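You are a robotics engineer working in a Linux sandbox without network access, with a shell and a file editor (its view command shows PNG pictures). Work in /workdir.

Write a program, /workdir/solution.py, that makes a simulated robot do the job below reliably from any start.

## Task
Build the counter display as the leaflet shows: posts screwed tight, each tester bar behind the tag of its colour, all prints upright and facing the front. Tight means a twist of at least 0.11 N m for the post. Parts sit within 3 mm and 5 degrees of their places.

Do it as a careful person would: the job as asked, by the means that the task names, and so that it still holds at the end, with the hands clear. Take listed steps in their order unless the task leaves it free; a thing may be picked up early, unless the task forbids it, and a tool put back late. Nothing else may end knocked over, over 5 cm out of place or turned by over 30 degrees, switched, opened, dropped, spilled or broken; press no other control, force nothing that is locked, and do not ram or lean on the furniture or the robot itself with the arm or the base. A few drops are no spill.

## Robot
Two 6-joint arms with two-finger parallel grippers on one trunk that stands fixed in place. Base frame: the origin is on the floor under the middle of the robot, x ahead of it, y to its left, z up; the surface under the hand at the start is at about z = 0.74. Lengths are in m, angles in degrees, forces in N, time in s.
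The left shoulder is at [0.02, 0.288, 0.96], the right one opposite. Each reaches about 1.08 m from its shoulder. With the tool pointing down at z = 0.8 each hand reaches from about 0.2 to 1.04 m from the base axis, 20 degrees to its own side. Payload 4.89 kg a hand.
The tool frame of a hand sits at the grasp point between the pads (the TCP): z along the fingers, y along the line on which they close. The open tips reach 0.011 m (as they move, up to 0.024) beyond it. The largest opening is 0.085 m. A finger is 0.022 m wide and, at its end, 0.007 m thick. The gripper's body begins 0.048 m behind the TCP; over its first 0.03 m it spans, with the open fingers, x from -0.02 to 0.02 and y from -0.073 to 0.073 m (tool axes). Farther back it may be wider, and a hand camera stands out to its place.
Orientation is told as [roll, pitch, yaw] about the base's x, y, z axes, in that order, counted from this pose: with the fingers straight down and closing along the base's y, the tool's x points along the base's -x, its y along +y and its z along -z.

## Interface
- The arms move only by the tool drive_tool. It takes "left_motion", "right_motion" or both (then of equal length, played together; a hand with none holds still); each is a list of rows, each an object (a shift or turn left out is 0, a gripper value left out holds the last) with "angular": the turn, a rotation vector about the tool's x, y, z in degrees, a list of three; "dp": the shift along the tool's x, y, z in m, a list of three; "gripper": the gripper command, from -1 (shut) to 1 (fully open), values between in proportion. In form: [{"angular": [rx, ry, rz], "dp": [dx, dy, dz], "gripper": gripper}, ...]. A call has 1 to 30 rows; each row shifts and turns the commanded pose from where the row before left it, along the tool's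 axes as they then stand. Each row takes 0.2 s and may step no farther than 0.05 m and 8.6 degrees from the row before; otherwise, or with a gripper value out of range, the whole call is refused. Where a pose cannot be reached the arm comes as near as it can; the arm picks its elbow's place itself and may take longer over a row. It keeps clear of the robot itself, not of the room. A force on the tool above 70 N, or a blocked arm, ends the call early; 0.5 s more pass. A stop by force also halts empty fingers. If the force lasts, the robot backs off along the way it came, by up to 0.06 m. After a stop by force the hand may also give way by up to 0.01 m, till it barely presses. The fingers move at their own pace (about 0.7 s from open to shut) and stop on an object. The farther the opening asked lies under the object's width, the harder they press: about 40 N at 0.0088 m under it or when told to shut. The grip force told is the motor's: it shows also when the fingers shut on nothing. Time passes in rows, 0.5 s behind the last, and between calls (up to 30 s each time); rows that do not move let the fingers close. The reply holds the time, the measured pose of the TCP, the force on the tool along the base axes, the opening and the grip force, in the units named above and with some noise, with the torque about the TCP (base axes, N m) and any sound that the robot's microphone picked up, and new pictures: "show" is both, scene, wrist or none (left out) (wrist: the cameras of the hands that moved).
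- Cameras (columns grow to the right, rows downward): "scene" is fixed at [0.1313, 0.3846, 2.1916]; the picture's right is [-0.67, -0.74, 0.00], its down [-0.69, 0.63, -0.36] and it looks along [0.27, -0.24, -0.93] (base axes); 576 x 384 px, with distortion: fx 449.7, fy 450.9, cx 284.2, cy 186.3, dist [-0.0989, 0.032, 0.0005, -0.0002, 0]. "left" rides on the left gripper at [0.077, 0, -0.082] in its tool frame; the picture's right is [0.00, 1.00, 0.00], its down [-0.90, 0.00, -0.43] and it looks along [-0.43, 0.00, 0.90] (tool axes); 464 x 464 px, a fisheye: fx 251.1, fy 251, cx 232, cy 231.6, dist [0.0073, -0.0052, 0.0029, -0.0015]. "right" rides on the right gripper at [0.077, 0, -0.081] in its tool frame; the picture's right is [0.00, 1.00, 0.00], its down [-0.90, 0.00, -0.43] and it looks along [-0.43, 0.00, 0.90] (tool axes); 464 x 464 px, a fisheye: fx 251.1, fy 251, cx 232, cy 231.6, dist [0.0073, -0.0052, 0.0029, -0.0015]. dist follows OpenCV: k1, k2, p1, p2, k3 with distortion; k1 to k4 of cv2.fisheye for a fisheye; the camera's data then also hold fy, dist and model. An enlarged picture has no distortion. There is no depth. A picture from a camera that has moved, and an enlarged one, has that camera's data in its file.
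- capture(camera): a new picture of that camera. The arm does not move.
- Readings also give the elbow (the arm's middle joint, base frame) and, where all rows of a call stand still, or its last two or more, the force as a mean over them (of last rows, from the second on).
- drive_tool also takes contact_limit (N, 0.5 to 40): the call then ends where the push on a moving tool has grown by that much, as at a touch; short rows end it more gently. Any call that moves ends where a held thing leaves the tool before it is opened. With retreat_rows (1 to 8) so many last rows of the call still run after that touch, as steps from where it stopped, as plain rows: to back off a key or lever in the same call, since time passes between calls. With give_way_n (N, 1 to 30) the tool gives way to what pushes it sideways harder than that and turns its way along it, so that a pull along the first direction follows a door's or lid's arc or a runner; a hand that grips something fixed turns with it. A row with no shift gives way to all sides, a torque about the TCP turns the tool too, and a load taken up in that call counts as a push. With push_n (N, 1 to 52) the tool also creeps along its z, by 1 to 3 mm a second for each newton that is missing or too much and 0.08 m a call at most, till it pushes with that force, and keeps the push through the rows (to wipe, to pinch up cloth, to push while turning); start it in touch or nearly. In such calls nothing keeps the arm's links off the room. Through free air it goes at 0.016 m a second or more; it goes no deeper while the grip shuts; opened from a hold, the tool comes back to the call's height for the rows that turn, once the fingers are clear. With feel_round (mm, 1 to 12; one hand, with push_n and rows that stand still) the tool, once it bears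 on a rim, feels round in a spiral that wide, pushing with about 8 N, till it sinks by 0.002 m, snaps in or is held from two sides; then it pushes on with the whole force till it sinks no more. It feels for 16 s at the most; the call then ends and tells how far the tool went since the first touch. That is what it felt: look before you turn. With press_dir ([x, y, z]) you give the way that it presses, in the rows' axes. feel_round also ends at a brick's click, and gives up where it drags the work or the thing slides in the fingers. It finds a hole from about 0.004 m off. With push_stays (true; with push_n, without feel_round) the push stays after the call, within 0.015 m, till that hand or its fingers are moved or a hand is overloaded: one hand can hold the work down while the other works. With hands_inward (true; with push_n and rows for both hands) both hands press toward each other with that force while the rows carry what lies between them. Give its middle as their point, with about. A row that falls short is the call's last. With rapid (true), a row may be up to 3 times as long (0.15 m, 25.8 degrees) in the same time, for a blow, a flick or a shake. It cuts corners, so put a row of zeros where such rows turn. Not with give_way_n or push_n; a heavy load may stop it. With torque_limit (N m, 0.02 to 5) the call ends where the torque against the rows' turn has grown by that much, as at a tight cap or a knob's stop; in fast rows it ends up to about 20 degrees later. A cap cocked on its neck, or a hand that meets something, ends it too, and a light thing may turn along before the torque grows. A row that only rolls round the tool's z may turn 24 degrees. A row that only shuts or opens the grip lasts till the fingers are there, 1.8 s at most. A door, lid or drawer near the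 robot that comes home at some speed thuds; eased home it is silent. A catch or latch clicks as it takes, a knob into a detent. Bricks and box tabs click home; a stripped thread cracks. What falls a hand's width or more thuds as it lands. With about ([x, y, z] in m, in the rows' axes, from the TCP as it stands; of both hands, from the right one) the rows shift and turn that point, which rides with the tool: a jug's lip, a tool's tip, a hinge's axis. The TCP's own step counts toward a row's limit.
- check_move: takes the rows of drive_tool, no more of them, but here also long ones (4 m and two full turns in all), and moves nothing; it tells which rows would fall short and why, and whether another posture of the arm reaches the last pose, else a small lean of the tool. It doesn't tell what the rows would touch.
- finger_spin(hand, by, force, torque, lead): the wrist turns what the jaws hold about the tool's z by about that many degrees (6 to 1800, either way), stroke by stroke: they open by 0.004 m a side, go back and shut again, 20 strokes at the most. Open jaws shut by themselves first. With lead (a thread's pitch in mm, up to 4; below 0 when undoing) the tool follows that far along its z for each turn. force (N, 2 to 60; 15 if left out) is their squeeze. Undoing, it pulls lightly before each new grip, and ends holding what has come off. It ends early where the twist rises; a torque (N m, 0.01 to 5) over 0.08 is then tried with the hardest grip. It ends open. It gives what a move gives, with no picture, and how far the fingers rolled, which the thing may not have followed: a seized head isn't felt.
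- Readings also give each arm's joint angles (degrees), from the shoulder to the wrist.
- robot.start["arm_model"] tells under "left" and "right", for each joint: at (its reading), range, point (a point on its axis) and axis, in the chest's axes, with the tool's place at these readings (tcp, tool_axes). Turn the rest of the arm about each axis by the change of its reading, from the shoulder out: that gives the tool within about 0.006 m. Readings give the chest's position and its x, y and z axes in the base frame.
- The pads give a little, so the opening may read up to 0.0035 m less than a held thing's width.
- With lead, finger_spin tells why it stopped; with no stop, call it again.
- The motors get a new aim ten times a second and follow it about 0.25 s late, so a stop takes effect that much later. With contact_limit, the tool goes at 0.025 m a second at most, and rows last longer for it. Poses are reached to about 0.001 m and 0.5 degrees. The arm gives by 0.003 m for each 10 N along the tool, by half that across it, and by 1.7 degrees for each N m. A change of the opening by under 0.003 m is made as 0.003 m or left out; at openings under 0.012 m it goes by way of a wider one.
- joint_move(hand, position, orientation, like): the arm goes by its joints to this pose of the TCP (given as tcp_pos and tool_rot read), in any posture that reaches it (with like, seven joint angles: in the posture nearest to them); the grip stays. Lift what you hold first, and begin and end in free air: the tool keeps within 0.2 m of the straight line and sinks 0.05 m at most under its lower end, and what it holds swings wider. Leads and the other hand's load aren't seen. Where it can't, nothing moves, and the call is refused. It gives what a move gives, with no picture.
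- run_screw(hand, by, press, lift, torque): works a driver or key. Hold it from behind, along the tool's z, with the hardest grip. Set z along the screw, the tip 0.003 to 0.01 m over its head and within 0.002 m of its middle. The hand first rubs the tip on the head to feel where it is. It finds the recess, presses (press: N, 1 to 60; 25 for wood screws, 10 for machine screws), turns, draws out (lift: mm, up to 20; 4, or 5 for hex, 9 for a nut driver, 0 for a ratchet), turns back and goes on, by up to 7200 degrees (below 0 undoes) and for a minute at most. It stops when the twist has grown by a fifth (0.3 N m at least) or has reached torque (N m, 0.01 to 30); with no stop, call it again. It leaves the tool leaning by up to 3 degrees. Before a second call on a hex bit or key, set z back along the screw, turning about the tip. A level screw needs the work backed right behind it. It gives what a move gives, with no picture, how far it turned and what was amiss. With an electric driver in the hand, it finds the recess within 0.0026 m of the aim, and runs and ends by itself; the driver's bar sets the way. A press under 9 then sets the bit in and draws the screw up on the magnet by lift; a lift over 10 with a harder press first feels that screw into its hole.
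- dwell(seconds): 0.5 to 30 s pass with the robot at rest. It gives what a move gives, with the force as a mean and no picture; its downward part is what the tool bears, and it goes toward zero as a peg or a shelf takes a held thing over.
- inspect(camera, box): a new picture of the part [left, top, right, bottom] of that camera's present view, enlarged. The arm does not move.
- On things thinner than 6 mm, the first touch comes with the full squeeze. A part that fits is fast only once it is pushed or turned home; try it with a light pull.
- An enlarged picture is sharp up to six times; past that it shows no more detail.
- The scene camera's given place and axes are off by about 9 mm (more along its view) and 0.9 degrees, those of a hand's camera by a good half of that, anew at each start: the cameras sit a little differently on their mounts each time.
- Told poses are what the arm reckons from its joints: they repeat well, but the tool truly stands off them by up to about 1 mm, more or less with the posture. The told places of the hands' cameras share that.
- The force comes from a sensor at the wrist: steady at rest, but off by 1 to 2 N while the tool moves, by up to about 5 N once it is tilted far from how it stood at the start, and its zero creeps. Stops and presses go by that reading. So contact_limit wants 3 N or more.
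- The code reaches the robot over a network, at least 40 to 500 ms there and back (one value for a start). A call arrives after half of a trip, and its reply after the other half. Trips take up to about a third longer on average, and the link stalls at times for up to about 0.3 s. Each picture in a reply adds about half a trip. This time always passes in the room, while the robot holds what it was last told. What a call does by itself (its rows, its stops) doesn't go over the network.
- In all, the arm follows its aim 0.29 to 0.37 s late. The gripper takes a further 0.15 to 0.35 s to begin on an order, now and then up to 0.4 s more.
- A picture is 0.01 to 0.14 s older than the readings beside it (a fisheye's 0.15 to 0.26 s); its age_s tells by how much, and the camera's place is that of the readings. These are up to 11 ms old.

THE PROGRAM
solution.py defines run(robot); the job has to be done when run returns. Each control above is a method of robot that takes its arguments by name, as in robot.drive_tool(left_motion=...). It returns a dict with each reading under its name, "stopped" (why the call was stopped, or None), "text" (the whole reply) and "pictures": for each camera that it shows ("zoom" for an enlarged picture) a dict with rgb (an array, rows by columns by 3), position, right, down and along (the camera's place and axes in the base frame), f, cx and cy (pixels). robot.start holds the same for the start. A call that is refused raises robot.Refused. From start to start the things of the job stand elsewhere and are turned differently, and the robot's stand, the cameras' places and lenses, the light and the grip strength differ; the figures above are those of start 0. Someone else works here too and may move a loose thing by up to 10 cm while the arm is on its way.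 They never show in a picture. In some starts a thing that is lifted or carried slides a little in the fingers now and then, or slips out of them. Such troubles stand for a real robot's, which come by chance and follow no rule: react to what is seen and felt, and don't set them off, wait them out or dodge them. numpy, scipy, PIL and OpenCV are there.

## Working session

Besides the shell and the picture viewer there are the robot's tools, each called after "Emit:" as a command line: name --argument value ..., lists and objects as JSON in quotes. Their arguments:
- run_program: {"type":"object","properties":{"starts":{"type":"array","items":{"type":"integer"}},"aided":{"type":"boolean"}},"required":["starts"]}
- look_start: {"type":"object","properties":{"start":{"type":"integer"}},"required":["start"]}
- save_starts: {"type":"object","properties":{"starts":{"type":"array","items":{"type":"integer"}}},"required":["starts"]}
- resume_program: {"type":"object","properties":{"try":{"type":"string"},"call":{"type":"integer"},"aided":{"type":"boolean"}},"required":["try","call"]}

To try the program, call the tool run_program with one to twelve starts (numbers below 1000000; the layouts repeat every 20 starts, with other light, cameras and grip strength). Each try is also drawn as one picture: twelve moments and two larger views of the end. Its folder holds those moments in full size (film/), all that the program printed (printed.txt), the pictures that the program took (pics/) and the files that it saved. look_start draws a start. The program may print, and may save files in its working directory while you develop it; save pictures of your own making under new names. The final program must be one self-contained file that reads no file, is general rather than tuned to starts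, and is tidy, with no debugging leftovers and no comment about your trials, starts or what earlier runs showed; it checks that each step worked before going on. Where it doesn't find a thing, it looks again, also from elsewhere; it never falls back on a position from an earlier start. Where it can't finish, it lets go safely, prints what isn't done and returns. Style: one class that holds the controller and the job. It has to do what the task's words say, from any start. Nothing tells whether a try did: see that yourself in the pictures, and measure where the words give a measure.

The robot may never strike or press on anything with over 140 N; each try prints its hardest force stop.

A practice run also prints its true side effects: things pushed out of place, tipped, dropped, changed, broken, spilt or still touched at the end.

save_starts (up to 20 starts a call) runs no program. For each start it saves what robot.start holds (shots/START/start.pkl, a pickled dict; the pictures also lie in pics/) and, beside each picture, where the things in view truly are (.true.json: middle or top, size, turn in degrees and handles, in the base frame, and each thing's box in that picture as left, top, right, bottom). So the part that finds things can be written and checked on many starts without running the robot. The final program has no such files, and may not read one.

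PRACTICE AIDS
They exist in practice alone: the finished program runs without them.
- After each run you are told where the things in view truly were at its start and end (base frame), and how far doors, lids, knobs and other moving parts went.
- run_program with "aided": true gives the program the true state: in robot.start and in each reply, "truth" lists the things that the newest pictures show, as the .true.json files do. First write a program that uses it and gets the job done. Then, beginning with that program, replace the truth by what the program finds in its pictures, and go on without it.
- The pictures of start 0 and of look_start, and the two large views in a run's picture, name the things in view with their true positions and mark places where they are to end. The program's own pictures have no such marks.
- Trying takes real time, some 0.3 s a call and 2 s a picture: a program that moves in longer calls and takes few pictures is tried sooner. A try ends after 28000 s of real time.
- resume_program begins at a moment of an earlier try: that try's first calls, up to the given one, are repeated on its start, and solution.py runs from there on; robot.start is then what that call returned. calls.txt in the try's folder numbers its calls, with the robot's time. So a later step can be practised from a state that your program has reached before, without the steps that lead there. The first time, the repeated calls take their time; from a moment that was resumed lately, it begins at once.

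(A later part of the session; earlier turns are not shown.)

```bash
cd /workdir; ls; wc -l src/*.py; cat tmp/make.py; cat tmp/sub.py
```

```text
pics
runs
shots
solution.py
src
start0
tmp
   415 src/a_head.py
   210 src/b_motion.py
    86 src/c_vision.py
    16 src/collect.py
   328 src/d_fit.py
   151 src/e_find.py
   136 src/e_trace.py
   237 src/f_grasp.py
   221 src/g_job.py
     4 src/y_tail.py
    60 src/z_dev.py
  1864 total
import glob,re,sys
s=''.join(open(f).read() for f in sorted(glob.glob('/workdir/src/[a-h]_*.py'))+['/workdir/src/z_dev.py','/workdir/src/y_tail.py'])
if 'final' in sys.argv:
    s=re.sub(r'#DEV\{.*?#DEV\}\n','',s,flags=re.S); s=''.join(l for l in s.splitlines(True) if '#DEV' not in l)
open('/workdir/solution.py','w').write(s); compile(s,'s','exec'); print(len(s.splitlines()),'lines')
def sub(f,a,b,n=1):
    s=open(f).read(); assert s.count(a)>=1,(f,a); assert n==0 or s.count(a)==n,(f,a,s.count(a)); open(f,'w').write(s.replace(a,b))
A,B,C,D,E_,F,G,Z=['/workdir/src/'+x for x in ('a_head.py','b_motion.py','c_vision.py','d_fit.py','e_find.py','f_grasp.py','g_job.py','z_dev.py')]
```

```bash
cd /workdir; cat src/a_head.py src/b_motion.py
```

```text
"""Builds the counter display: cheeks, posts, shelves, tags, tester bars and header.

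Parts are found by fitting their shapes to the hand cameras' pictures. A pose is a 4 x 4
matrix in the robot's base frame. A part's own frame has its origin under its middle, x to
the back of the finished display, y to the left and z up. Shapes are given in millimetres.
"""
import itertools
from types import SimpleNamespace as Record

import cv2
import numpy as np
from scipy import ndimage
from scipy.spatial.transform import Rotation

MM = 0.001
DEG = np.pi / 180
X, Y, Z = np.eye(3)
SIDE = {"left": 1, "right": -1}
OTHER = {"left": "right", "right": "left"}
DOWN = np.diag([-1.0, 1.0, -1.0, 1.0])
LENS = np.array([0.077, 0.0, -0.082])
HUB = {"left": np.array([0.06, 0.42, 0.96]), "right": np.array([0.06, -0.42, 0.96])}
PARKING = {"left": (0.38, 0.36, 1.1), "right": (0.38, -0.45, 1.1)}

# A colour is a stretch in (log red/green, log blue/green), a slack round it and a range of
# log brightness, all counted from the table's wood.
COLOURS = {
    "teal": ((-0.38, 0.21), (-1.3, 0.17), 0.08, -2.0, 0.1),
    "white": ((-0.11, 0.19), (-0.14, 0.25), 0.05, -0.15, 1.0),
    "wood": ((0.06, -0.12), (0.35, -0.5), 0.08, -1.8, -0.25),
    "mint": ((-0.5, 0.18), (-1.1, 0.2), 0.09, -0.9, 0.3),
    "rose": ((0.1, 0.3), (0.3, 0.38), 0.07, -1.1, 0.2),
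    "oat": ((-0.05, 0.04), (-0.03, -0.04), 0.05, -0.7, 0.3),
    "charcoal": ((-0.13, 0.24), (-0.18, 0.33), 0.05, -2.5, -0.55),
}

# blocks: x, y and z range, rounding, colour.  rods: x, y, z range, radius, colour.
# pockets: x and y range, z.  holes: x, y, z, radius.  marks: x, y and z range, colour.
# pillow: x, y, z and rounding along one long edge of a pack, from its middle to its fin.
# prints: x of a face, then y and z of the corners of a line that is printed on it.
SHAPES = {
    "base": dict(
        blocks=[(-104, 104, -155, 155, 0, 18, 0, "teal")],
        rods=[(82, y, 18, 31, 4, None) for y in (110, -110)],
        pockets=[(-88.5, 44.5, y - 5.5, y + 5.5, 18) for y in (136, -136)]),
    "cheek": dict(
        blocks=[(4, 65.7, -5, 5, 0, 88, 0.6, "wood"), (-65.7, 4, -5, 5, 0, 28, 0.6, "wood")],
        rods=[(36, 0, 88, 101, 3.5, None), (-36.7, 0, 28, 41, 3.5, None)]),
    "post": dict(rods=[(0, 0, 0, 190, 11, "wood"), (0, 0, 190, 205, 3.5, None)]),
    "shelf": dict(
        blocks=[(-28, 28, -146, 146, 0, 18, 0, "white")],
        pockets=[(-0.4, 22.2, y - 59.4, y + 59.4, 18) for y in (64, -64)]
        + [(-23.5, -16.7, y - 23.5, y + 23.5, 18) for y in (64, -64)],
        holes=[(0, y, 18, 3.9) for y in (136, -136)],
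        marks=[(-29, -27, -146, 146, 0, 18, None)]),
    "tag": dict(blocks=[(-3, 3, -23, 23, 0, 27, 0.6, "own")], marks=[(-4, 4, -24, 24, 0, 14, None)]),
    "bar": dict(
        blocks=[(-10.5, 10.5, -41, 41, 0, 61, 8, None), (-0.4, 0.4, -57.3, 57.3, 0, 61, 0, None)],
        pillow=[(10, 0, 60.5, 5.6), (10, 35.6, 58.8, 3.9), (9.7, 41.4, 57.4, 5), (8, 47.1, 58.7, 1.4),
                (3.9, 50, 58.6, 1.3), (1.5, 52.3, 59, 0)],
        prints=[(-10.5, -6, 54, -40, 54, -40, 42, -8.5, 42, -8.5, 34.8, 5.5, 34.8, 5.7, 50, -5, 50),
                (-10.5, 28.5, 45, 28.5, 35, 18.5, 35, 18.5, 45), (-10.5, 40, 18.3, -40, 18.3)],
        marks=[(-11, 11, -40, 40, 55, 62, "own"), (-11, -10, -40, 40, 29, 32, "own"), (-11, -10, 7, 17, 29, 50, "own"),
               (10, 11, -40, 40, 36, 39, "own"), (10, 11, -40, 40, 48, 50, "own"), (-1, 1, -58, 58, -1, 60, None)]),
    "header": dict(
        blocks=[(-13, 13, -124, 124, 0, 12, 0, "teal"), (-3, 3, -95, 95, 12, 91, 0, "teal")],
        holes=[(0, y, 12, 4.7) for y in (110, -110)],
        marks=[(-2.9, 4, -96, 96, 13, 92, "white")]),
}

# The leaflet's order: kind, colour, index of the part that carries it (0 is the base), place on that.
LEAFLET = [
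    ("cheek", None, 0, (-22, 136, 6)), ("cheek", None, 0, (-22, -136, 6)),
    ("post", None, 0, (82, 110, 18)), ("post", None, 0, (82, -110, 18)),
    ("shelf", None, 0, (-58.4, 0, 34)), ("shelf", None, 0, (14.3, 0, 94)),
    ("tag", "mint", 5, (-20.1, 64, 7)), ("tag", "rose", 5, (-20.1, -64, 7)),
    ("tag", "charcoal", 6, (-20.1, 64, 7)), ("tag", "oat", 6, (-20.1, -64, 7)),
    ("bar", "mint", 5, (10.9, 64, 6)), ("bar", "rose", 5, (10.9, -64, 6)),
    ("bar", "charcoal", 6, (10.9, 64, 6)), ("bar", "oat", 6, (10.9, -64, 6)),
    ("header", None, 0, (82, 0, 208)),
]
THREAD = 6 * MM
TWIST = 0.17

# How deep a part goes into its seat, from what depth on it may be pushed, and its play in x and y.
FITS = {"cheek": (12, 5, 0.6, 0.6), "post": (7, 2, 0.8, 0.8), "shelf": (14, 2, 1.2, 1.2),
        "tag": (11, 2, 0.4, 0.5), "bar": (12, 2, 0.8, 1.8), "header": (15, 2, 1.8, 1.8)}

# Ways to take a part: cost, closing axis, width, points for the pads to cover.
GRASPS = {
    "cheek": [(0, Y, 10, [(22, 0, 72)]), (1, X, 62, [(35, 0, 55)]), (3, Y, 10, [(-52, 0, 14), (52, 0, 14)]),
              (3, Z, 28, [(-12, 0, 14), (-56, 0, 14)])],
    "post": [(0, Y, 22, [(0, 0, 162)]), (1, Y, 22, [(0, 0, 100)]), (4, Y, 22, [(0, 0, 30)])],
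    "shelf": [(0, X, 56, [(0, 0, 11)]), (1, X, 56, [(0, 45, 11), (0, -45, 11)]), (1, Z, 18, [(20, 0, 9), (-20, 0, 9)])],
    "tag": [(0, X, 6, [(0, 0, 22.5)]), (1, Y, 46, [(0, 0, 12)]), (2, Y, 46, [(0, 0, z) for z in (4, 17, 22)]),
            (2, X, 6, [(0, 0, 4.5), (0, 18, 13.5), (0, -18, 13.5)]), (3, Z, 27, [(0, y, 13.5) for y in (0, 16, -16)])]
    + [(5, np.cos(a) * Y + np.sin(a) * Z, 46 * np.cos(a) + 27 * abs(np.sin(a)), [(0, 0, 13.5)])
       for a in np.array([15, -15, 30, -30, 45, -45]) * DEG],
    "bar": [(0, X, 21, [(0, 0, 52)]), (1, Z, 61, [(0, 28, 30.5), (0, -28, 30.5)]),
            (2, X, 21, [(0, 0, 9), (0, 32, 30.5), (0, -32, 30.5)]), (2, Z, 61, [(0, 0, 30.5)])],
    "header": [(0, X, 6, [(0, 0, 70)]), (1, X, 6, [(0, 55, 70), (0, -55, 70)]), (1, Z, 12, [(9, 0, 6), (-9, 0, 6)]),
               (1, X, 26, [(0, 0, 4)]), (4, X, 6, [(0, 82, 60), (0, -82, 60)])],
}

# Faces that tell which way round a part is: x, the least share of the print that stands out,
# then y and z ranges of print and of plain ground.
PRINTS = {
    "tag": [(-3, 0.3, [(-7, 7, 15.5, 22)], [(-21.5, -20, 14, 24), (20, 21.5, 14, 24), (-18, 18, 24.5, 25)])],
    "bar": [(-10.5, 0.72, [(19, 28, 36, 48), (-6, 4, 36, 48)], [(8, 15, 34, 46), (31, 37, 33, 43), (-39, -31, 32, 39)]),
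            (10.5, 0.68, [(-12, 14, 15, 30)], [(-14, 14, 35, 39), (-21, -17, 15, 30), (20, 23, 15, 30)])],
}

# The piece of rack round a part that stands in one.
RACKS = {"cheek": (-50, 50, -11, 11, -3, 12), "tag": (-28, 28, -15, 15, -3, 8), "bar": (-28, 28, -35, 35, -3, 12)}

# How a part that doesn't stand upright may lie, as turns in degrees.
LYING = {"base": [], "cheek": [90 * X, -90 * X], "post": [90 * X], "shelf": [90 * Y, -90 * Y, 180 * Y],
         "tag": [90 * Y, -90 * Y], "bar": [90 * Y, -90 * Y], "header": [97 * Y, -97 * Y]}

# Stretches of the table round the base (x and y range) and the parts that are sought there first.
ZONES = [((-250, 150, 160, 560), ("shelf", "cheek")), ((0, 350, -500, -100), ("header",)),
         ((-230, 100, -500, -170), ("post", "bar", "tag")), ((-330, -110, -220, 220), ()), ((110, 330, -200, 160), ())]

# Spaces round the base that the hands keep out of: the wall, the leaflet and the shop's stock.
KEEP_OUT = [(-900, 900, 620, 900, 0, 1500), (165, 600, 80, 620, 0, 280), (-300, 600, -900, -520, 0, 90)]

# Scores of a fit: worth a closer look, enough to follow a known part, to accept a find, beyond doubt.
MAYBE, SEEN, FOUND, SURE = 0.23, 0.33, 0.44, 0.55
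STANDOFF = 0.07
CELL = 0.004


#DEV{
class Spy:
    def __init__(self, robot):
        self.inner, self.truth = robot, {}

    def __getattr__(self, name):
        call = getattr(self.inner, name)
        if name not in ("capture", "inspect"):
            return call

        def wrapped(**k):
            reply = call(**k)
            self.truth = reply.get("truth") or (self.truth if name == "inspect" else [])
            return reply
        return wrapped


#DEV}
def frame(shift=(0, 0, 0), turn=(0, 0, 0)):
    """The pose, or stack of poses, with this position and rotation vector."""
    shift, turn = np.broadcast_arrays(np.asarray(shift, float), np.asarray(turn, float))
    pose = np.tile(np.eye(4), shift.shape[:-1] + (1, 1))
    rotation = Rotation.from_rotvec(turn.reshape(-1, 3).copy()).as_matrix()
    pose[..., :3, :3] = rotation.reshape(shift.shape + (3,))
    pose[..., :3, 3] = shift
    return pose


def from_axes(x, y, z, origin=(0, 0, 0)):
    pose = np.eye(4)
    pose[:3] = np.column_stack([x, y, z, origin])
    return pose


def inverse(pose):
    return np.linalg.inv(pose)


def carry(pose, points):
    """Points (..., n, 3) moved by poses (..., 4, 4)."""
    return (pose[..., :3, :3] @ points.swapaxes(-1, -2) + pose[..., :3, 3:]).swapaxes(-1, -2)


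def dot(a, b):
    return np.einsum("...i,...i", a, b)


def norm(vectors):
    return np.sqrt(dot(vectors, vectors))


def unit(vectors):
    return vectors / (norm(vectors)[..., None] + 1e-12)


def difference(start, end):
    """The shift and the turn, in base axes, that lead from one pose to another."""
    turn = Rotation.from_matrix(end[:3, :3] @ start[:3, :3].T).as_rotvec()
    return end[:3, 3] - start[:3, 3], turn


def between(start, end, shares):
    """Poses at these shares of the straight way from one pose to another."""
    shift, turn = difference(start, end)
    shares = np.asarray(shares, float)[..., None]
    poses = frame(turn=shares * turn) @ start
    poses[..., :3, 3] = start[:3, 3] + shares * shift
    return poses


def square(middle, reach):
    """The x and y range round a point."""
    return np.repeat(middle[:2], 2) + np.array([-1, 1, -1, 1]) * reach


def ring(count):
    """So many level directions all round."""
    angles = np.arange(count)[:, None] * 2 * np.pi / count
    return np.cos(angles) * X + np.sin(angles) * Y


def best_of(poses, count, measure):
    """So many of the poses with the highest measure, the best first."""
    values = [measure(poses[i:i + 4000]) for i in range(0, len(poses), 4000)]
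    return poses[np.argsort(-np.concatenate([[], *values]))[:count]]


def boxes_of(ranges, scale=MM):
    """Boxes (pose of the middle, half sizes) for rows of x, y and z ranges."""
    ranges = np.array(ranges, float).reshape(-1, 3, 2) * scale
    return frame(ranges.mean(2)), np.abs(ranges[..., 1] - ranges[..., 0]) / 2


def joined(groups):
    return tuple(np.concatenate(column) for column in zip(*groups))


def box_gaps(poses, half, others, other_half):
    """Least gap between each of the boxes (..., n) and any of the other boxes (m)."""
    flat = poses.reshape(-1, 4, 4)
    half = np.broadcast_to(half, poses.shape[:-2] + (3,)).reshape(-1, 3)
    back = inverse(others)
    middles = carry(back, flat[:, :3, 3])
    rough = np.linalg.norm(np.maximum(np.abs(middles) - other_half[:, None], 0), axis=2)
    j, i = np.nonzero(rough - np.linalg.norm(half, axis=1) < 0.03)
    own = np.swapaxes(back[j, :3, :3] @ flat[i, :3, :3], 1, 2)
    crossed = np.cross(np.eye(3)[:, None], own[:, None]).reshape(-1, 9, 3) + 1e-7 * Z
    axes = np.concatenate([np.broadcast_to(np.eye(3), own.shape), own, unit(crossed)], 1)
    apart = (np.abs(axes @ middles[j, i][..., None]) - np.abs(axes) @ other_half[j][..., None]
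             - np.abs(axes @ np.swapaxes(own, 1, 2)) @ half[i][..., None])
    gaps = np.full(len(flat), 0.03)
    np.minimum.at(gaps, i, apart[..., 0].max(1, initial=-1))
    return gaps.reshape(poses.shape[:-2])


def ray_box(origins, rays, pose, half):
    """How far the rays run till they meet the box; infinite where they miss it."""
    start = (origins - pose[:3, 3]) @ pose[:3, :3]
    rays = rays @ pose[:3, :3] + 1e-12
    low, high = (-half - start) / rays, (half - start) / rays
    enter, leave = np.minimum(low, high).max(-1), np.maximum(low, high).min(-1)
    return np.where((enter < leave) & (leave > 0), enter, np.inf)


def fingertip(width):
    """How far the fingertips reach beyond the TCP at this opening."""
    return np.sqrt(0.0575 ** 2 - (width / 2 - 0.0055) ** 2) - 0.033


def gripper_boxes(width):
    """The gripper in its tool frame; the last box is its camera."""
    pad, tip = width / 2 / MM, fingertip(width) / MM
    knuckle, wide = pad + 31, 62 + 0.28 * pad
    finger = [(11, pad, pad + 7.5, tip - 6, tip), (11, pad, pad + 14.5, tip - 43, tip - 6),
              (14, pad + 2, knuckle, tip - 53, tip - 43),
              (15, pad + 2, (knuckle + wide) / 2, tip - 72, tip - 53),
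              (19, 10, wide, -78 - 0.4 * pad, tip - 72)]
    return boxes_of([(-x, x, s * a, s * b, c, d) for x, a, b, c, d in finger for s in (1, -1)]
                    + [(-20, 20, -38, 38, -100, -48), (-36, 36, -36, 36, -200, -95),
                       (-58, -30, -18, 18, -125, -84), (66, 100, -20, 20, -118, -80)])


def make_shape(blocks=(), rods=(), pockets=(), holes=(), pillow=(), prints=(), marks=()):
    """Samples of a shape's edges and coloured faces, and the boxes that it fills."""
    edges, skin = [], []
    ranges = [b[:6] for b in blocks] + [(x - r, x + r, y - r, y + r, a, b) for x, y, a, b, r, _ in rods]
    limits = np.array(ranges, float).reshape(-1, 3, 2)
    pitch = max(np.ptp(limits) / 30, 2.5)

    def spaced(start, end, least=5):
        count = max(least, int(np.linalg.norm(end - start) / pitch))
        return start + (np.arange(count)[:, None] + 1) / (count + 1) * (end - start)

    def buried(point, own):
        inside = ((point > limits[..., 0]) & (point < limits[..., 1])).all(1)
        return np.delete(inside, own).any()

    def line(start, end, first, second, radius=0, own=-1):
        for point in spaced(start, end):
            rim = point + radius * unit(first + second)
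            if own < 0 or not any(buried(rim + s * (first - second), own) for s in (1, -1)):
                edges.append((point, unit(end - start), first, second, radius, own))

    def paint(point, normal, colour, own):
        for mark in marks:
            if (mark[0:6:2] <= point).all() and (point <= mark[1:6:2]).all():
                colour = mark[6]
        if colour and not buried(point + normal, own):
            skin.append((point, normal, colour))

    for own, (*_, radius, colour) in enumerate(blocks):
        middle, half = limits[own].mean(1), np.ptp(limits[own], axis=1) / 2
        for (a, b, c), s in itertools.product([(X, Y, Z), (Y, Z, X), (Z, X, Y)], (1, -1)):
            for t in (1, -1) if colour else ():
                corner, run = middle + (s * a + t * b) * (half - radius), c * (half - radius)
                line(corner - run, corner + run, s * a, t * b, radius, own)
            inner = np.maximum(half - radius, half / 2)
            for u, v in itertools.product(spaced(-b * inner, b * inner, 1), spaced(-c * inner, c * inner, 1)):
                paint(middle + s * a * half + u + v, s * a, colour, own)
    for own, (x, y, low, high, radius, colour) in enumerate(rods, len(blocks)):
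        foot, head = np.array([x, y, low], float), np.array([x, y, high], float)
< truncated lines 314-366 >
...(own >= 0)) for point, *rest, own in shape.edges]
        skin += [(point + shift, *rest) for point, *rest in shape.skin]
        limits += list(shape.limits + np.array(shift)[:, None])
    low, high = np.array(limits).transpose(2, 0, 1)

    def covered(point):
        return ((low[:, :2] < point[:2]).all(1) & (point[:2] < high[:, :2]).all(1) & (point[2] < low[:, 2] + 13)).any()

    return packed([edge for edge in edges if not covered(edge[0] + (edge[4] + 1) * (edge[2] + edge[3]))],
                  [spot for spot in skin if spot[1][2] > 0 and not covered(spot[0] + Z)], np.array(limits))


def make_grasps(shape, ways):
    """Tool poses in the part's frame, from all sides and to several depths, with their widths and costs."""
    grasps = []
    for cost, axis, width, anchors in ways:
        alongs = frame(turn=np.arange(0, 360, 15)[:, None] * DEG * axis)[:, :3, :3] @ (Y if axis[0] else X)
        poses, half = gripper_boxes((width + 3) * MM)
        for anchor, along, past, closing in itertools.product(anchors, alongs, (8, 4.5, 1.5, 0), (axis, -axis)):
            origin = np.multiply(anchor, MM) + (past * MM - fingertip(width * MM)) * along
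            tool = from_axes(np.cross(closing, along), closing, along, origin)
            if box_gaps(tool @ poses, half, *shape.boxes).min() > MM:
                grasps.append(Record(tool=tool, width=width * MM, cost=cost + (8 - past) * 0.12))
    return grasps


def project(view, points, camera=None):
    """Pixels of points, and the points' distances from the camera."""
    back = inverse(view.camera if camera is None else camera).astype(points.dtype)
    x, y, z = np.moveaxis(carry(back, points), -1, 0)
    across = np.sqrt(x * x + y * y) + 1e-9
    if view.lens is None:
        scale = 1 / np.maximum(z, 1e-3)
    else:
        angle = np.arctan2(across, z)
        scale = angle * np.polyval(view.lens, angle * angle) / across
    return np.moveaxis([x * scale, y * scale], 0, -1) * view.focal + view.centre, np.sqrt(across * across + z * z)


def outline(shape, poses, eye, count=None):
    """Where the shape's edges lie as seen from the eye, which show, and which are its silhouette."""
    point, first, second, radius = (a[:count] for a in (shape.point, shape.first, shape.second, shape.radius))
    eyes = np.einsum("...ji,...j->...i", poses[..., :3, :3], np.float32(eye) - poses[..., :3, 3])
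    a = eyes @ first.T - (point * first).sum(1) - radius / 2
    b = eyes @ second.T - (point * second).sum(1) - radius / 2
    rim = (a > 0) != (b > 0)
    out = np.where(rim, np.abs(b), 1)[..., None, :] * first.T + np.where(rim, np.abs(a), 1)[..., None, :] * second.T
    out, turns = unit(out.swapaxes(-1, -2)), poses * np.float32([1, 1, 1, 0])
    along, out, shows = carry(turns, shape.along[:count]), carry(turns, out), rim | ((a > 0) & (radius < 1.5 * MM))
    return carry(poses, point) + radius[:, None] * out, along, out, shows, rim


class DisplayBuilder:
    """Looks, plans and drives both arms to build the display. A failed step raises RuntimeError."""

    def __init__(self, robot):
        self.robot = robot
        self.robot = Spy(robot)  #DEV
        self.state = robot.start
        self.random = np.random.default_rng(0)
        self.shapes = {kind: make_shape(**spec) for kind, spec in SHAPES.items()}
        self.grasps = {kind: make_grasps(self.shapes[kind], ways) for kind, ways in GRASPS.items()}
        self.skew = {hand: np.eye(4) for hand in SIDE}
        self.mount = {hand: np.eye(4) for hand in SIDE}
        self.aim = {hand: self.tool(hand) for hand in SIDE}
        self.held = {hand: None for hand in SIDE}
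        self.table = 0.74
        self.base = self.thing("base")
        self.things = [self.base] + [self.thing(kind, colour) for kind, colour, _, _ in LEAFLET]
        self.built = self.thing("base")
        self.built.members = [self.base]
        for part, (_, _, carrier, place) in zip(self.things[1:], LEAFLET):
            part.carrier, part.seat = self.things[carrier], frame(np.multiply(place, MM))
        self.room = [boxes_of([(-1, 0.15, -1, 1, 0, 2)], 1)]
        self.unseen, self.racks = [], []
        self.wall, self.shaken = 0.6, False
        self.wood, self.first_view = {}, {}
        for hand in SIDE:
            self.view_of(hand, robot.start["pictures"][hand])

    def thing(self, kind, colour=None):
        return Record(kind=kind, colour=colour, name=f"{colour} {kind}" if colour else kind,
                      shape=self.shapes[kind], pose=None, hold=None, grasp=None, hand=None, carrier=None, seat=None,
                      placed=False, lost=True, askew=False, before=None, odds=np.zeros(4), drags=0, tried=[], doubts=[],
                      members=[])

    # ------------------------------------------------------------------ driving

    def tool(self, hand):
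        """The tool's pose as read, brought in line with the place of its camera in the last picture."""
        turn = Rotation.from_euler("xyz", self.state[hand + "_tool_rot"], degrees=True).as_rotvec()
        return frame(self.state[hand + "_tcp_pos"], turn) @ DOWN @ self.skew[hand]

    def width(self, hand):
        return self.state[hand + "_grip_width"]

    def offset(self, hand, pose):
        """How far the tool is from this pose, a degree counting as 2.5 mm."""
        shift, turn = map(np.linalg.norm, difference(self.tool(hand), pose))
        return max(shift, 2.5 * MM * turn / DEG)

    def drive(self, hand, *poses, step=0.04, **limits):
        """Moves the tool straight through these poses; tells whether it got there."""
        stations = [self.aim[hand]]
        for pose in poses:
            shift, turn = map(np.linalg.norm, difference(stations[-1], pose))
            count = int(max(shift / step, turn / (7 * DEG))) + 1
            stations.extend(between(stations[-1], pose, np.arange(1, count + 1) / count))
        steps = inverse(np.array(stations[:-1])) @ np.array(stations[1:])
        turns = Rotation.from_matrix(steps[:, :3, :3]).as_rotvec(degrees=True)
        rows = [{"dp": s[:3, 3].tolist(), "angular": t.tolist()} for s, t in zip(steps, turns)]
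        rows += [] if limits else [{"dp": [0, 0, 0]}] * 2
        for first in range(0, len(rows), 30):
            self.state = self.robot.drive_tool(**{hand + "_motion": rows[first:first + 30]}, **limits)
            if self.state["stopped"]:
                break
        arrived = not self.state["stopped"] and self.offset(hand, poses[-1]) < 0.01
        if not arrived and not (limits and "changed by as much" in (self.state["stopped"] or "")): self.log("  !stop", hand, (self.state["stopped"] or "")[:60], *[v.round(3) for v in difference(self.tool(hand), poses[-1])], self.state[hand + "_tcp_pos"], self.state[hand + "_tool_rot"])  #DEV
        reached = poses[-1] if arrived else min(stations, key=lambda pose: self.offset(hand, pose))
        self.aim[hand] = between(reached, self.tool(hand), 0.3 if self.offset(hand, reached) < 0.003 else 1)
        self.check_hold(hand)
        return arrived

    def grip(self, hand, width):
        command = float(np.clip(width / 0.0425 - 1, -1, 1))
        self.state = self.robot.drive_tool(**{hand + "_motion": [{"gripper": command}]})

    def holder(self, part):
        return next((hand for hand in SIDE if self.held[hand] is part), None)

    def check_hold(self, hand):
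        """Keeps track of the part in this hand, and raises if it has left the fingers."""
        part = self.held[hand]
        if part:
            if self.width(hand) < part.grasp.width - 0.004 or self.state[hand + "_finger_force"] < 5:
                self.held[hand] = None
                part.pose, part.lost = self.tool(hand) @ part.hold, True
                self.shaken |= np.linalg.norm((self.middle(part) - self.base.pose[:3, 3])[:2]) < 0.22
                raise RuntimeError(f"the {part.name} has left the fingers")
            part.pose = self.tool(hand) @ part.hold

    # ------------------------------------------------------------------ planning

    def arm(self, hand, tools):
        """For tool poses: which the arm reaches, its last joint's angle, and its three wrist housings."""
        side, hub, along = SIDE[hand], HUB[hand], tools[:, :3, 2]
        wrist = tools[:, :3, 3] - 0.242 * along
        offset = wrist - hub
        span = np.hypot(offset[:, 0], offset[:, 1])
        heading = np.arctan2(offset[:, 1], offset[:, 0]) + side * np.arcsin(0.1333 / np.maximum(span, 0.14))
        lateral = np.stack([-np.sin(heading), np.cos(heading), 0 * heading], 1)
        link = np.cross(along, lateral)
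        middle = wrist - 0.1 * unit(link)
        outer = middle + side * 0.1333 * lateral
        roll = np.arctan2((link * tools[:, :3, 1]).sum(1), -(link * tools[:, :3, 0]).sum(1))
        reach = np.linalg.norm(outer - hub, axis=1)
        good = ((reach > 0.25) & (reach < 0.805) & (span > 0.25) & (np.abs(roll) < 165 * DEG)
                & (np.linalg.norm(link, axis=1) > 0.45) & (unit(link)[:, 2] > -0.6) & (along[:, 2] < 0.1)
                & (outer[:, 1] + np.abs(lateral) @ (0.06, 0.055, 0) + 0.01 < self.wall))
        return good, roll, np.stack([wrist, middle, outer], 1)

    def placed_boxes(self, things):
        return [(t.pose @ t.shape.boxes[0], t.shape.boxes[1]) for t in things if not t.lost]

    def obstacles(self, *ignored):
        """Boxes of the room and of all things that are neither in a hand nor named here."""
        skipped = [id(t) for t in (*ignored, *self.held.values())]
        table = boxes_of([(0, 2, -2, 2, 0, self.table)], 1)
        things = self.placed_boxes([t for t in self.things if id(t) not in skipped])
        return joined([table] + self.room + self.racks + self.unseen + things)

    def clearance(self, hand, tools, width, obstacles, load=None):
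        """Least gap of the hand, its wrist and its load to the obstacles; -1 where out of reach."""
        good, _, housings = self.arm(hand, tools)
        poses, half = joined([gripper_boxes(width)] + ([load] if load else []))
        gaps = np.full(len(tools), -1.0)
        gaps[good] = np.minimum(box_gaps(tools[good, None] @ poses, half, *obstacles).min(1),
                                box_gaps(frame(housings[good]), np.full(3, 0.045), *obstacles).min(1))
        return gaps

    def other_arm(self, hand):
        """Boxes of the other hand and of its wrist."""
        other = self.tool(OTHER[hand])
        poses, half = gripper_boxes(self.width(OTHER[hand]))
        return [(other @ poses, half), (frame(self.arm(OTHER[hand], other[None])[2][0]), np.full((3, 3), 0.06))]

    def surroundings(self, hand):
        """All obstacles to this hand, the other arm and what that holds included."""
        part = None if self.held[hand] else self.held[OTHER[hand]]
        return joined([self.obstacles()] + self.other_arm(hand) + self.placed_boxes([part] if part else []))

    def route(self, hand, start, goal, width, obstacles, load=None):
        """Waypoints that rise, cross well clear of the obstacles and come down on the goal, or None."""
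        obstacles = joined([obstacles, boxes_of([(0, 2, -2, 2, 0, self.table + 0.02)], 1)])
        nudges = np.linspace(0, 1, 300)[:, None] * self.random.normal(size=(2, 300, 3))
        nearby = start @ frame(0.01 * nudges[0], 3 * DEG * nudges[1])
        start = nearby[self.arm(hand, nearby)[0].argmax()]

        def raised(pose, margin):
            poses = frame(np.arange(0, max(0.01, 1.22 - pose[2, 3]), 0.03)[:, None] * Z) @ pose
            gaps = self.clearance(hand, poses, width, obstacles, load)
            free = np.logical_and.accumulate(gaps[1:] > min(gaps[0], 0) - MM)
            return poses[np.append(True, free) & (gaps > margin)]

        def crossing(a, b, bulge):
            rolls = self.arm(hand, np.array([a, b]))[1]
            a, b = np.array([a, b]) @ frame(turn=-rolls[:, None] * Z)
            shift, turn = map(np.linalg.norm, difference(a, b))
            count = (shift + np.linalg.norm(bulge)) / 0.02 + (turn + np.ptp(rolls)) / (5 * DEG)
            shares = np.linspace(0, 1, int(count) + 2)[:, None]
            poses = between(a, b, shares[:, 0]) @ frame(turn=(rolls[0] + shares * (rolls[1] - rolls[0])) * Z)
            return frame(np.sin(np.pi * shares) * bulge) @ poses

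        def length(way):
            a, b, bulge = way
            return a[2, 3] + b[2, 3] + np.linalg.norm(a[:3, 3] - b[:3, 3]) + 1.5 * np.linalg.norm(bulge)

        bulges = [up * Z - near * X for up in (0, 0.06, 0.12) for near in (0, 0.1, 0.2)]
        for margin in (0.025, 0.015, 0.006):
            for way in sorted(itertools.product(raised(start, margin), raised(goal, margin), bulges), key=length)[:300]:
                poses = crossing(*way)
                if all(self.clearance(hand, some, width, obstacles, load).min() > margin for some in (poses[::5], poses)):
                    return [poses[0], *poses[:-1:5], poses[-1], poses[-1], goal]
        return None

    def load(self, part, hold):
        return hold @ part.shape.boxes[0], part.shape.boxes[1]

    def move_clear(self, hand, distance, ways, margin):
        """Shifts the hand and its load in the direction that best keeps this margin, by choice the first."""
        part = self.held[hand]
        poses = frame(np.linspace(0, distance, 5)[1:, None, None] * ways) @ self.aim[hand]
        gaps = self.clearance(hand, poses.reshape(-1, 4, 4), self.width(hand), self.surroundings(hand),
                              part and self.load(part, part.hold))
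        worth = np.minimum(gaps, margin).reshape(4, -1).mean(0) + 0.005 * ways @ ways[0]
        self.drive(hand, poses[-1, worth.argmax()], step=0.005, contact_limit=25)

    def travel(self, hand, *goals):
        """Takes the hand, with what it holds, round all known obstacles to the first of these poses with a free way."""
        part = self.held[hand]
        for cramped in range(3):
            if cramped:
                self.log("  !cramped", hand)  #DEV
                self.move_clear(hand, 0.06, unit(np.vstack([Z, Z + ring(8), ring(8), ring(8) - Z])), 0.03)
            for goal in goals:
                way = self.route(hand, self.tool(hand), goal, self.width(hand), self.surroundings(hand),
                                 part and self.load(part, part.hold))
                if way:
                    if self.drive(hand, *way):
                        return
                    raise RuntimeError(f"the {hand} hand was stopped on its way")
        raise RuntimeError(f"no free way for the {hand} hand")

    def park(self, hand):
        """Takes the hand out of the other's way; one that holds something stays over the table."""
        spots = np.array([PARKING[hand]])
        if self.held[hand]:
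            spots = spots * (0, 1, 1) + [(self.base.pose[0, 3] + x, 0, z) for x in (-0.05, 0.08) for z in (0, 0.08)]
        if np.linalg.norm(self.tool(hand)[:3, 3] - spots, axis=1).min() > 0.02:
            self.travel(hand, *frame(spots) @ DOWN)
```

```bash
cd /workdir; cat src/f_grasp.py
```

```text
    # ------------------------------------------------------------------ choosing grasps

    def place(self, part):
        """Where the part goes when it is put in; a post stands on its thread until it is screwed down."""
        return part.carrier.pose @ frame(THREAD * Z * (part.kind == "post")) @ part.seat

    def hover(self, part):
        """Where the part is held to line it up: over its place, or before it if it would hide the posts."""
        return self.place(part) @ frame(np.array([-45 * (part.kind == "header"), 0, FITS[part.kind][0] + 18]) * MM)

    def alternatives(self, part, picking):
        """Turns of the part that make no difference to a grasp, or that the closing jaws make up for."""
        if part.kind == "post":
            return frame(turn=np.arange(0, 360, 30)[:, None] * DEG * Z), np.zeros(12)
        leans = np.array([0, 4, -4, 8, -8] if picking and part.kind == "shelf" else [0])
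        middle = frame(part.shape.middle)
        return middle @ frame(turn=leans[:, None] * DEG * Y) @ inverse(middle), np.abs(leans) * 0.2

    def released(self, grasp):
        return max(grasp.width + 0.005, 0.0125)

    def options(self, hand, part, grasps, picking, shift=0 * Z):
        """For each grasp, its cost where the part is picked up or put in, and the part's best turn for it."""
        pose = frame(shift) @ part.pose if picking else self.place(part)
        turns, extra = self.alternatives(part, picking)
        floor = carry(pose, part.shape.corners)[:, 2].min()
        obstacles = joined([self.obstacles(part), boxes_of([(0, 2, -2, 2, 0, floor)], 1)])
        tools = pose @ turns[:, None] @ np.array([grasp.tool for grasp in grasps])
        widths = np.array([grasp.width + 0.008 if picking else self.released(grasp) for grasp in grasps])
        costs = np.full(tools.shape[:2], np.inf)
        for width in set(widths):
            some = tools[:, widths == width].reshape(-1, 4, 4)
            path = [some, some @ frame(-0.03 * Z), some @ frame(-STANDOFF * Z), frame(0.04 * Z) @ some]
            gaps = np.min([self.clearance(hand, poses, width, obstacles) for poses in path], axis=0)
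            _, roll, housings = self.arm(hand, some)
            cost = (4 * (1 + some[:, 2, 2]) + 120 * np.maximum(0.003 - gaps, 0) + np.maximum(np.abs(roll) - 1.4, 0)
                    + 6 * np.maximum(np.linalg.norm(housings[:, 2] - HUB[hand], axis=1) - 0.74, 0)
                    + 10 * np.maximum(-SIDE[hand] * some[:, 1, 3] - 0.22, 0))
            costs[:, widths == width] = np.where(gaps > 0.3 * MM, cost, np.inf).reshape(len(turns), -1)
        costs += extra[:, None]
        return costs.min(0), turns[costs.argmin(0)]

    def plan_pick(self, part):
        """The hand, the grasp and the part's turn with which it is best taken to its place, or else to a freer spot."""
        grasps, obstacles = self.grasps[part.kind], self.obstacles(part)
        picks = {hand: self.options(hand, part, grasps, True) for hand in SIDE}
        puts = {hand: self.options(hand, part, grasps, False) for hand in SIDE}
        choices = [(grasp.cost + picks[hand][0][i] + min(puts[hand][0][i], 9) + 0.3 * part.tried.count((hand, i)), hand, i)
                   for hand in SIDE for i, grasp in enumerate(grasps) if picks[hand][0][i] < np.inf]
        for aside, (cost, hand, i) in itertools.product((False, True), sorted(choices)[:60]):
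            grasp, turn = grasps[i], picks[hand][1][i]
            tool = part.pose @ turn @ grasp.tool
            if aside:
                onward = frame(0.05 * Z) @ part.pose @ turn
            elif puts[hand][0][i] < np.inf:
                onward = self.hover(part) @ puts[hand][1][i]
            else:
                onward = self.plan_handover(hand, part, grasp, puts[OTHER[hand]][0])[0]
            if (onward is not None
                    and self.route(hand, self.tool(hand), tool @ frame(-STANDOFF * Z), grasp.width + 0.02, self.obstacles())
                    and self.route(hand, frame(0.03 * Z) @ tool, onward @ grasp.tool, grasp.width, obstacles,
                                   self.load(part, inverse(grasp.tool)))):
                self.log("  plan", part.name, hand, "cost %.1f" % cost, "ASIDE" * aside, "width", grasp.width, "along", grasp.tool[:3, 2].round(2), (grasp.tool[:3, 3] / MM).round())  #DEV
                part.tried.append((hand, i))
                return hand, grasp, turn
        self.drag(part)
        raise RuntimeError(f"no hand could take the {part.name} where it lay")

    def plan_drag(self, part):
        """A hand, the pose in which its shut jaws bear on the part, and a shift that makes the part fit to be taken."""
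        obstacles, (boxes, half) = self.obstacles(part), self.load(part, part.pose)
        bulk = np.prod(half, axis=1).argmax()
        run = boxes[bulk, :3, half[bulk].argmax()] * half[bulk].max()
        leans = frame(turn=np.vstack([0 * Z, 15 * DEG * ring(8), 30 * DEG * ring(8)]))
        turns = (leans[:, None] @ frame(turn=np.arange(24)[:, None] * 15 * DEG * Z) @ DOWN).reshape(-1, 4, 4)
        tips = (fingertip(0) + 0.01 * (1 - turns[:, 2:3, 2] ** 2)) * turns[:, :3, 2]
        lengths = np.roll([0.015, 0.025, 0.045, 0.07, 0.12], -part.drags)
        for graze, share, length, way in itertools.product((MM, 9 * MM), (0, 0.7, -0.7), lengths, ring(16)):
            steps = frame(np.linspace(0, length, 7)[:, None] * way + 0.004 * Z)
            gaps = box_gaps(steps[:, None] @ boxes, half, *obstacles).min(1)
            if gaps.min() < min(gaps[0], 0) - graze:
                continue
            above = boxes[bulk, :3, 3] + share * run + Z
            tools = frame(above - Z * min(ray_box(above, -Z, *box) for box in zip(boxes, half)) - tips) @ turns
            path = [step @ tools for step in steps[::2]] + [tools @ frame(-STANDOFF * Z)]
            for hand in sorted(SIDE, key=lambda hand: -SIDE[hand] * above[1]):
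                free = np.min([self.clearance(hand, poses, 0, obstacles) for poses in path], axis=0)
                if free.max() > MM and all(self.options(hand, part, self.grasps[part.kind], True, far * way)[0].min() < 8
                                           for far in (length, 0.75 * length)):
                    return hand, tools[np.argmax(np.minimum(free, 0.005) - 0.01 * turns[:, 2, 2] - (free < MM))], length * way
        raise RuntimeError(f"no hand can get at the {part.name}")

    def drag(self, part):
        """Draws a part that the jaws can't get round into the open, under their tips."""
        hand, tool, shift = self.plan_drag(part)
        self.log("  DRAG", part.name, hand, (shift / MM).round(), tool[:3, 2].round(2))  #DEV
        self.park(OTHER[hand])
        self.grip(hand, 0)
        self.travel(hand, tool @ frame(-STANDOFF * Z))
        self.drive(hand, tool @ frame(-0.015 * Z), tool @ frame(0.012 * Z), step=0.003, contact_limit=5)
        self.drive(hand, frame(shift) @ self.aim[hand], step=0.003, push_n=6)
        self.back_off(hand)
        part.pose, part.lost, part.drags = frame(shift) @ part.pose, True, part.drags + 1

    def plan_handover(self, giver, part, grasp, puts):
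        """The part's pose in the air and the other hand's grasp, given that hand's costs at the place."""
        taker, grasps = OTHER[giver], self.grasps[part.kind]
        poses, half = gripper_boxes(grasp.width + 0.008)
        giving = joined([(tool @ poses, half) for tool in (grasp.tool, grasp.tool @ frame(-0.03 * Z))])
        spots = frame([(x, -0.03, self.table + z) for x in (0.45, 0.55) for z in (0.3, 0.38)])
        turns = frame(turn=Rotation.random(700, random_state=1).as_rotvec()) @ frame(-part.shape.middle)
        airs = (spots[:, None] @ turns).reshape(-1, 4, 4)
        costs, obstacles = puts + [other.cost for other in grasps], self.obstacles(part)
        for i in np.argsort(costs)[:np.isfinite(costs).sum()]:
            other = grasps[i]
            poses, half = gripper_boxes(other.width + 0.016)
            backed = other.tool @ frame(-np.array([0, 0.03, STANDOFF])[:, None] * Z)
            if other.tool[:3, 2] @ grasp.tool[:3, 2] > 0.4 or box_gaps(backed[:, None] @ poses, half, *giving).min() < 0.002:
                continue
            tools = {giver: airs @ grasp.tool, taker: airs @ other.tool}
            worth = 0
            for hand, tool in tools.items():
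                good, roll, housings = self.arm(hand, tool)
                good &= self.arm(hand, tool @ frame(-STANDOFF * Z))[0]
                aside = (SIDE[hand] * (housings[..., 1] + 0.03)).min(1)
                worth = worth + np.where(good & (aside > 0.03), 5 * aside - tool[:, 2, 2] - 0.3 * np.abs(roll), -np.inf)
            best = np.argsort(-worth)[:min(40, np.isfinite(worth).sum())]
            gaps = np.minimum(self.clearance(giver, tools[giver][best], grasp.width, obstacles, self.load(part, inverse(grasp.tool))),
                              self.clearance(taker, tools[taker][best], 0.085, obstacles))
            if (gaps > 0.025).any():
                return airs[best[gaps > 0.025][0]], other
        return None, None

    # ------------------------------------------------------------------ taking and giving

    def stand_off(self, hand, part, grasp, tool):
        """Opens the jaws as far as there is room round the grasp and brings the hand in line with it."""
        obstacles = joined([self.obstacles(part)] + self.other_arm(hand))
        widths = np.minimum(grasp.width + np.array([0.02, 0.014, 0.008]), 0.085)
        gaps = [min(self.clearance(hand, tool[None], width, obstacles)[0], 0.004) for width in widths]
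        self.grip(hand, widths[np.argmax(np.array(gaps) > max(gaps) - MM)])
        self.travel(hand, tool @ frame(-STANDOFF * Z))

    def back_off(self, hand, distance=STANDOFF):
        self.drive(hand, self.aim[hand] @ frame(-distance * Z), step=0.015)

    def advance(self, hand, part, tool):
        """Brings the open jaws round the part, or backs off and raises if they meet something."""
        for way in ([tool @ frame(-0.04 * Z), tool], [tool]):
            self.drive(hand, *way, step=0.005, contact_limit=6)
            if self.offset(hand, tool) < 0.003:
                return
            self.log("  !advance", self.state["stopped"], *[(v / MM).round(1) for v in difference(self.tool(hand), tool)], self.state[hand + "_force"])  #DEV
        self.drive(hand, tool @ frame(-STANDOFF * Z), step=0.015)
        raise RuntimeError(f"the {hand} hand met something on its way to the {part.name}")

    def shut_on(self, hand, part, grasp, pose):
        """Shuts the jaws on the part at this pose, or backs off and raises if they don't hold it."""
        opening = self.width(hand)
        self.grip(hand, 0)
        self.log("  shut", hand, self.width(hand), self.state[hand + "_finger_force"], self.state[hand + "_force"])  #DEV
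        if abs(self.width(hand) - grasp.width) > 0.0035 or self.state[hand + "_finger_force"] < 5:
            self.grip(hand, opening)
            self.back_off(hand)
            raise RuntimeError(f"the jaws didn't close on the {part.name}")
        self.held[hand], part.grasp, part.hold = part, grasp, inverse(self.tool(hand)) @ pose

    def let_go(self, hand, width):
        self.held[hand] = None
        self.grip(hand, width)
        self.back_off(hand)

    def approach(self, part, plan):
        """Brings open jaws round a part at rest, after a last look at it; gives the hand, grasp and turn."""
        for _ in range(5):
            if part.lost:
                self.locate(part)
            if not part.before:
                self.watch(part)
            hand, grasp, turn = plan(part)
            self.park(OTHER[hand])
            self.stand_off(hand, part, grasp, part.pose @ turn @ grasp.tool)
            expected, views = part.pose, self.close_views(hand, carry(part.pose, part.shape.corners))
            self.keep("approach", views, part=part.name)  #DEV
            if not self.follow(part, views):
                self.miss(part)
            elif self.apart(part, part.pose, expected) < 0.008:
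                self.advance(hand, part, part.pose @ turn @ grasp.tool)
                return hand, grasp, turn
        raise RuntimeError(f"the {part.name} isn't seen clearly from near by")

    def pick(self, part):
        """Takes the part and lifts it out of its stand; gives the hand that holds it."""
        try:
            hand, grasp, turn = self.approach(part, self.plan_pick)
            self.shut_on(hand, part, grasp, part.pose @ turn)
        except RuntimeError:
            self.miss(part)
            raise
        self.move_clear(hand, 0.03, unit(np.vstack([Z, Z + ring(8), Z + 3 * ring(8)])) if part.askew else Z[None], 0)
        return hand

    def hand_over(self, giver, part):
        """Passes the part to the other hand, in a grasp with which that can put it in."""
        taker = OTHER[giver]
        self.park(taker)
        self.follow_hold(part, self.close_views(giver, carry(part.pose, part.shape.corners)))
        given = Record(tool=inverse(part.hold), width=part.grasp.width)
        pose, grasp = self.plan_handover(giver, part, given, self.options(taker, part, self.grasps[part.kind], False)[0])
        if pose is None:
            self.set_down(giver)
            raise RuntimeError(f"the {part.name} can't be passed to the {taker} hand")
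        self.travel(giver, pose @ given.tool)
        self.follow_hold(part, self.close_views(giver, carry(part.pose, part.shape.corners)))
        self.stand_off(taker, part, grasp, part.pose @ grasp.tool)
        self.keep("handover", self.close_views(taker, carry(part.pose, part.shape.corners)), part=part.name)  #DEV
        self.advance(taker, part, part.pose @ grasp.tool)
        self.shut_on(taker, part, grasp, part.pose)
        self.let_go(giver, min(given.width + 0.008, 0.085))
        self.park(giver)

    def set_down(self, hand):
        """Lays what the hand holds on a free spot of the table and lets go."""
        part, base = self.held[hand], self.base.pose[:3, 3]
        spots = [base + (x, y, 0) for x in np.arange(-0.08, 0.3, 0.04) for y in np.arange(-0.4, 0.5, 0.04)]
        tools = []
        for rest, yaw in itertools.product(self.rests(part, True), np.arange(4) * np.pi / 2):
            pose = frame(turn=yaw * Z) @ frame(-self.middle(part, rest) * (1, 1, 0)) @ rest
            tools.extend(frame(np.array(spots) * (1, 1, 0) + 0.03 * Z) @ pose @ inverse(part.hold))
        tools = np.array(tools)
        gaps = self.clearance(hand, tools, self.width(hand) + 0.02, self.surroundings(hand), self.load(part, part.hold))
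        cost = np.linalg.norm(tools[:, :3, 3] - self.tool(hand)[:3, 3], axis=1) + tools[:, 2, 2] - 50 * gaps
        self.travel(hand, *tools[cost.argsort()[:40:5]])
        self.drive(hand, frame(-0.04 * Z) @ self.aim[hand], step=0.003, contact_limit=5)
        self.let_go(hand, min(self.width(hand) + 0.012, 0.085))
        part.askew = True
```

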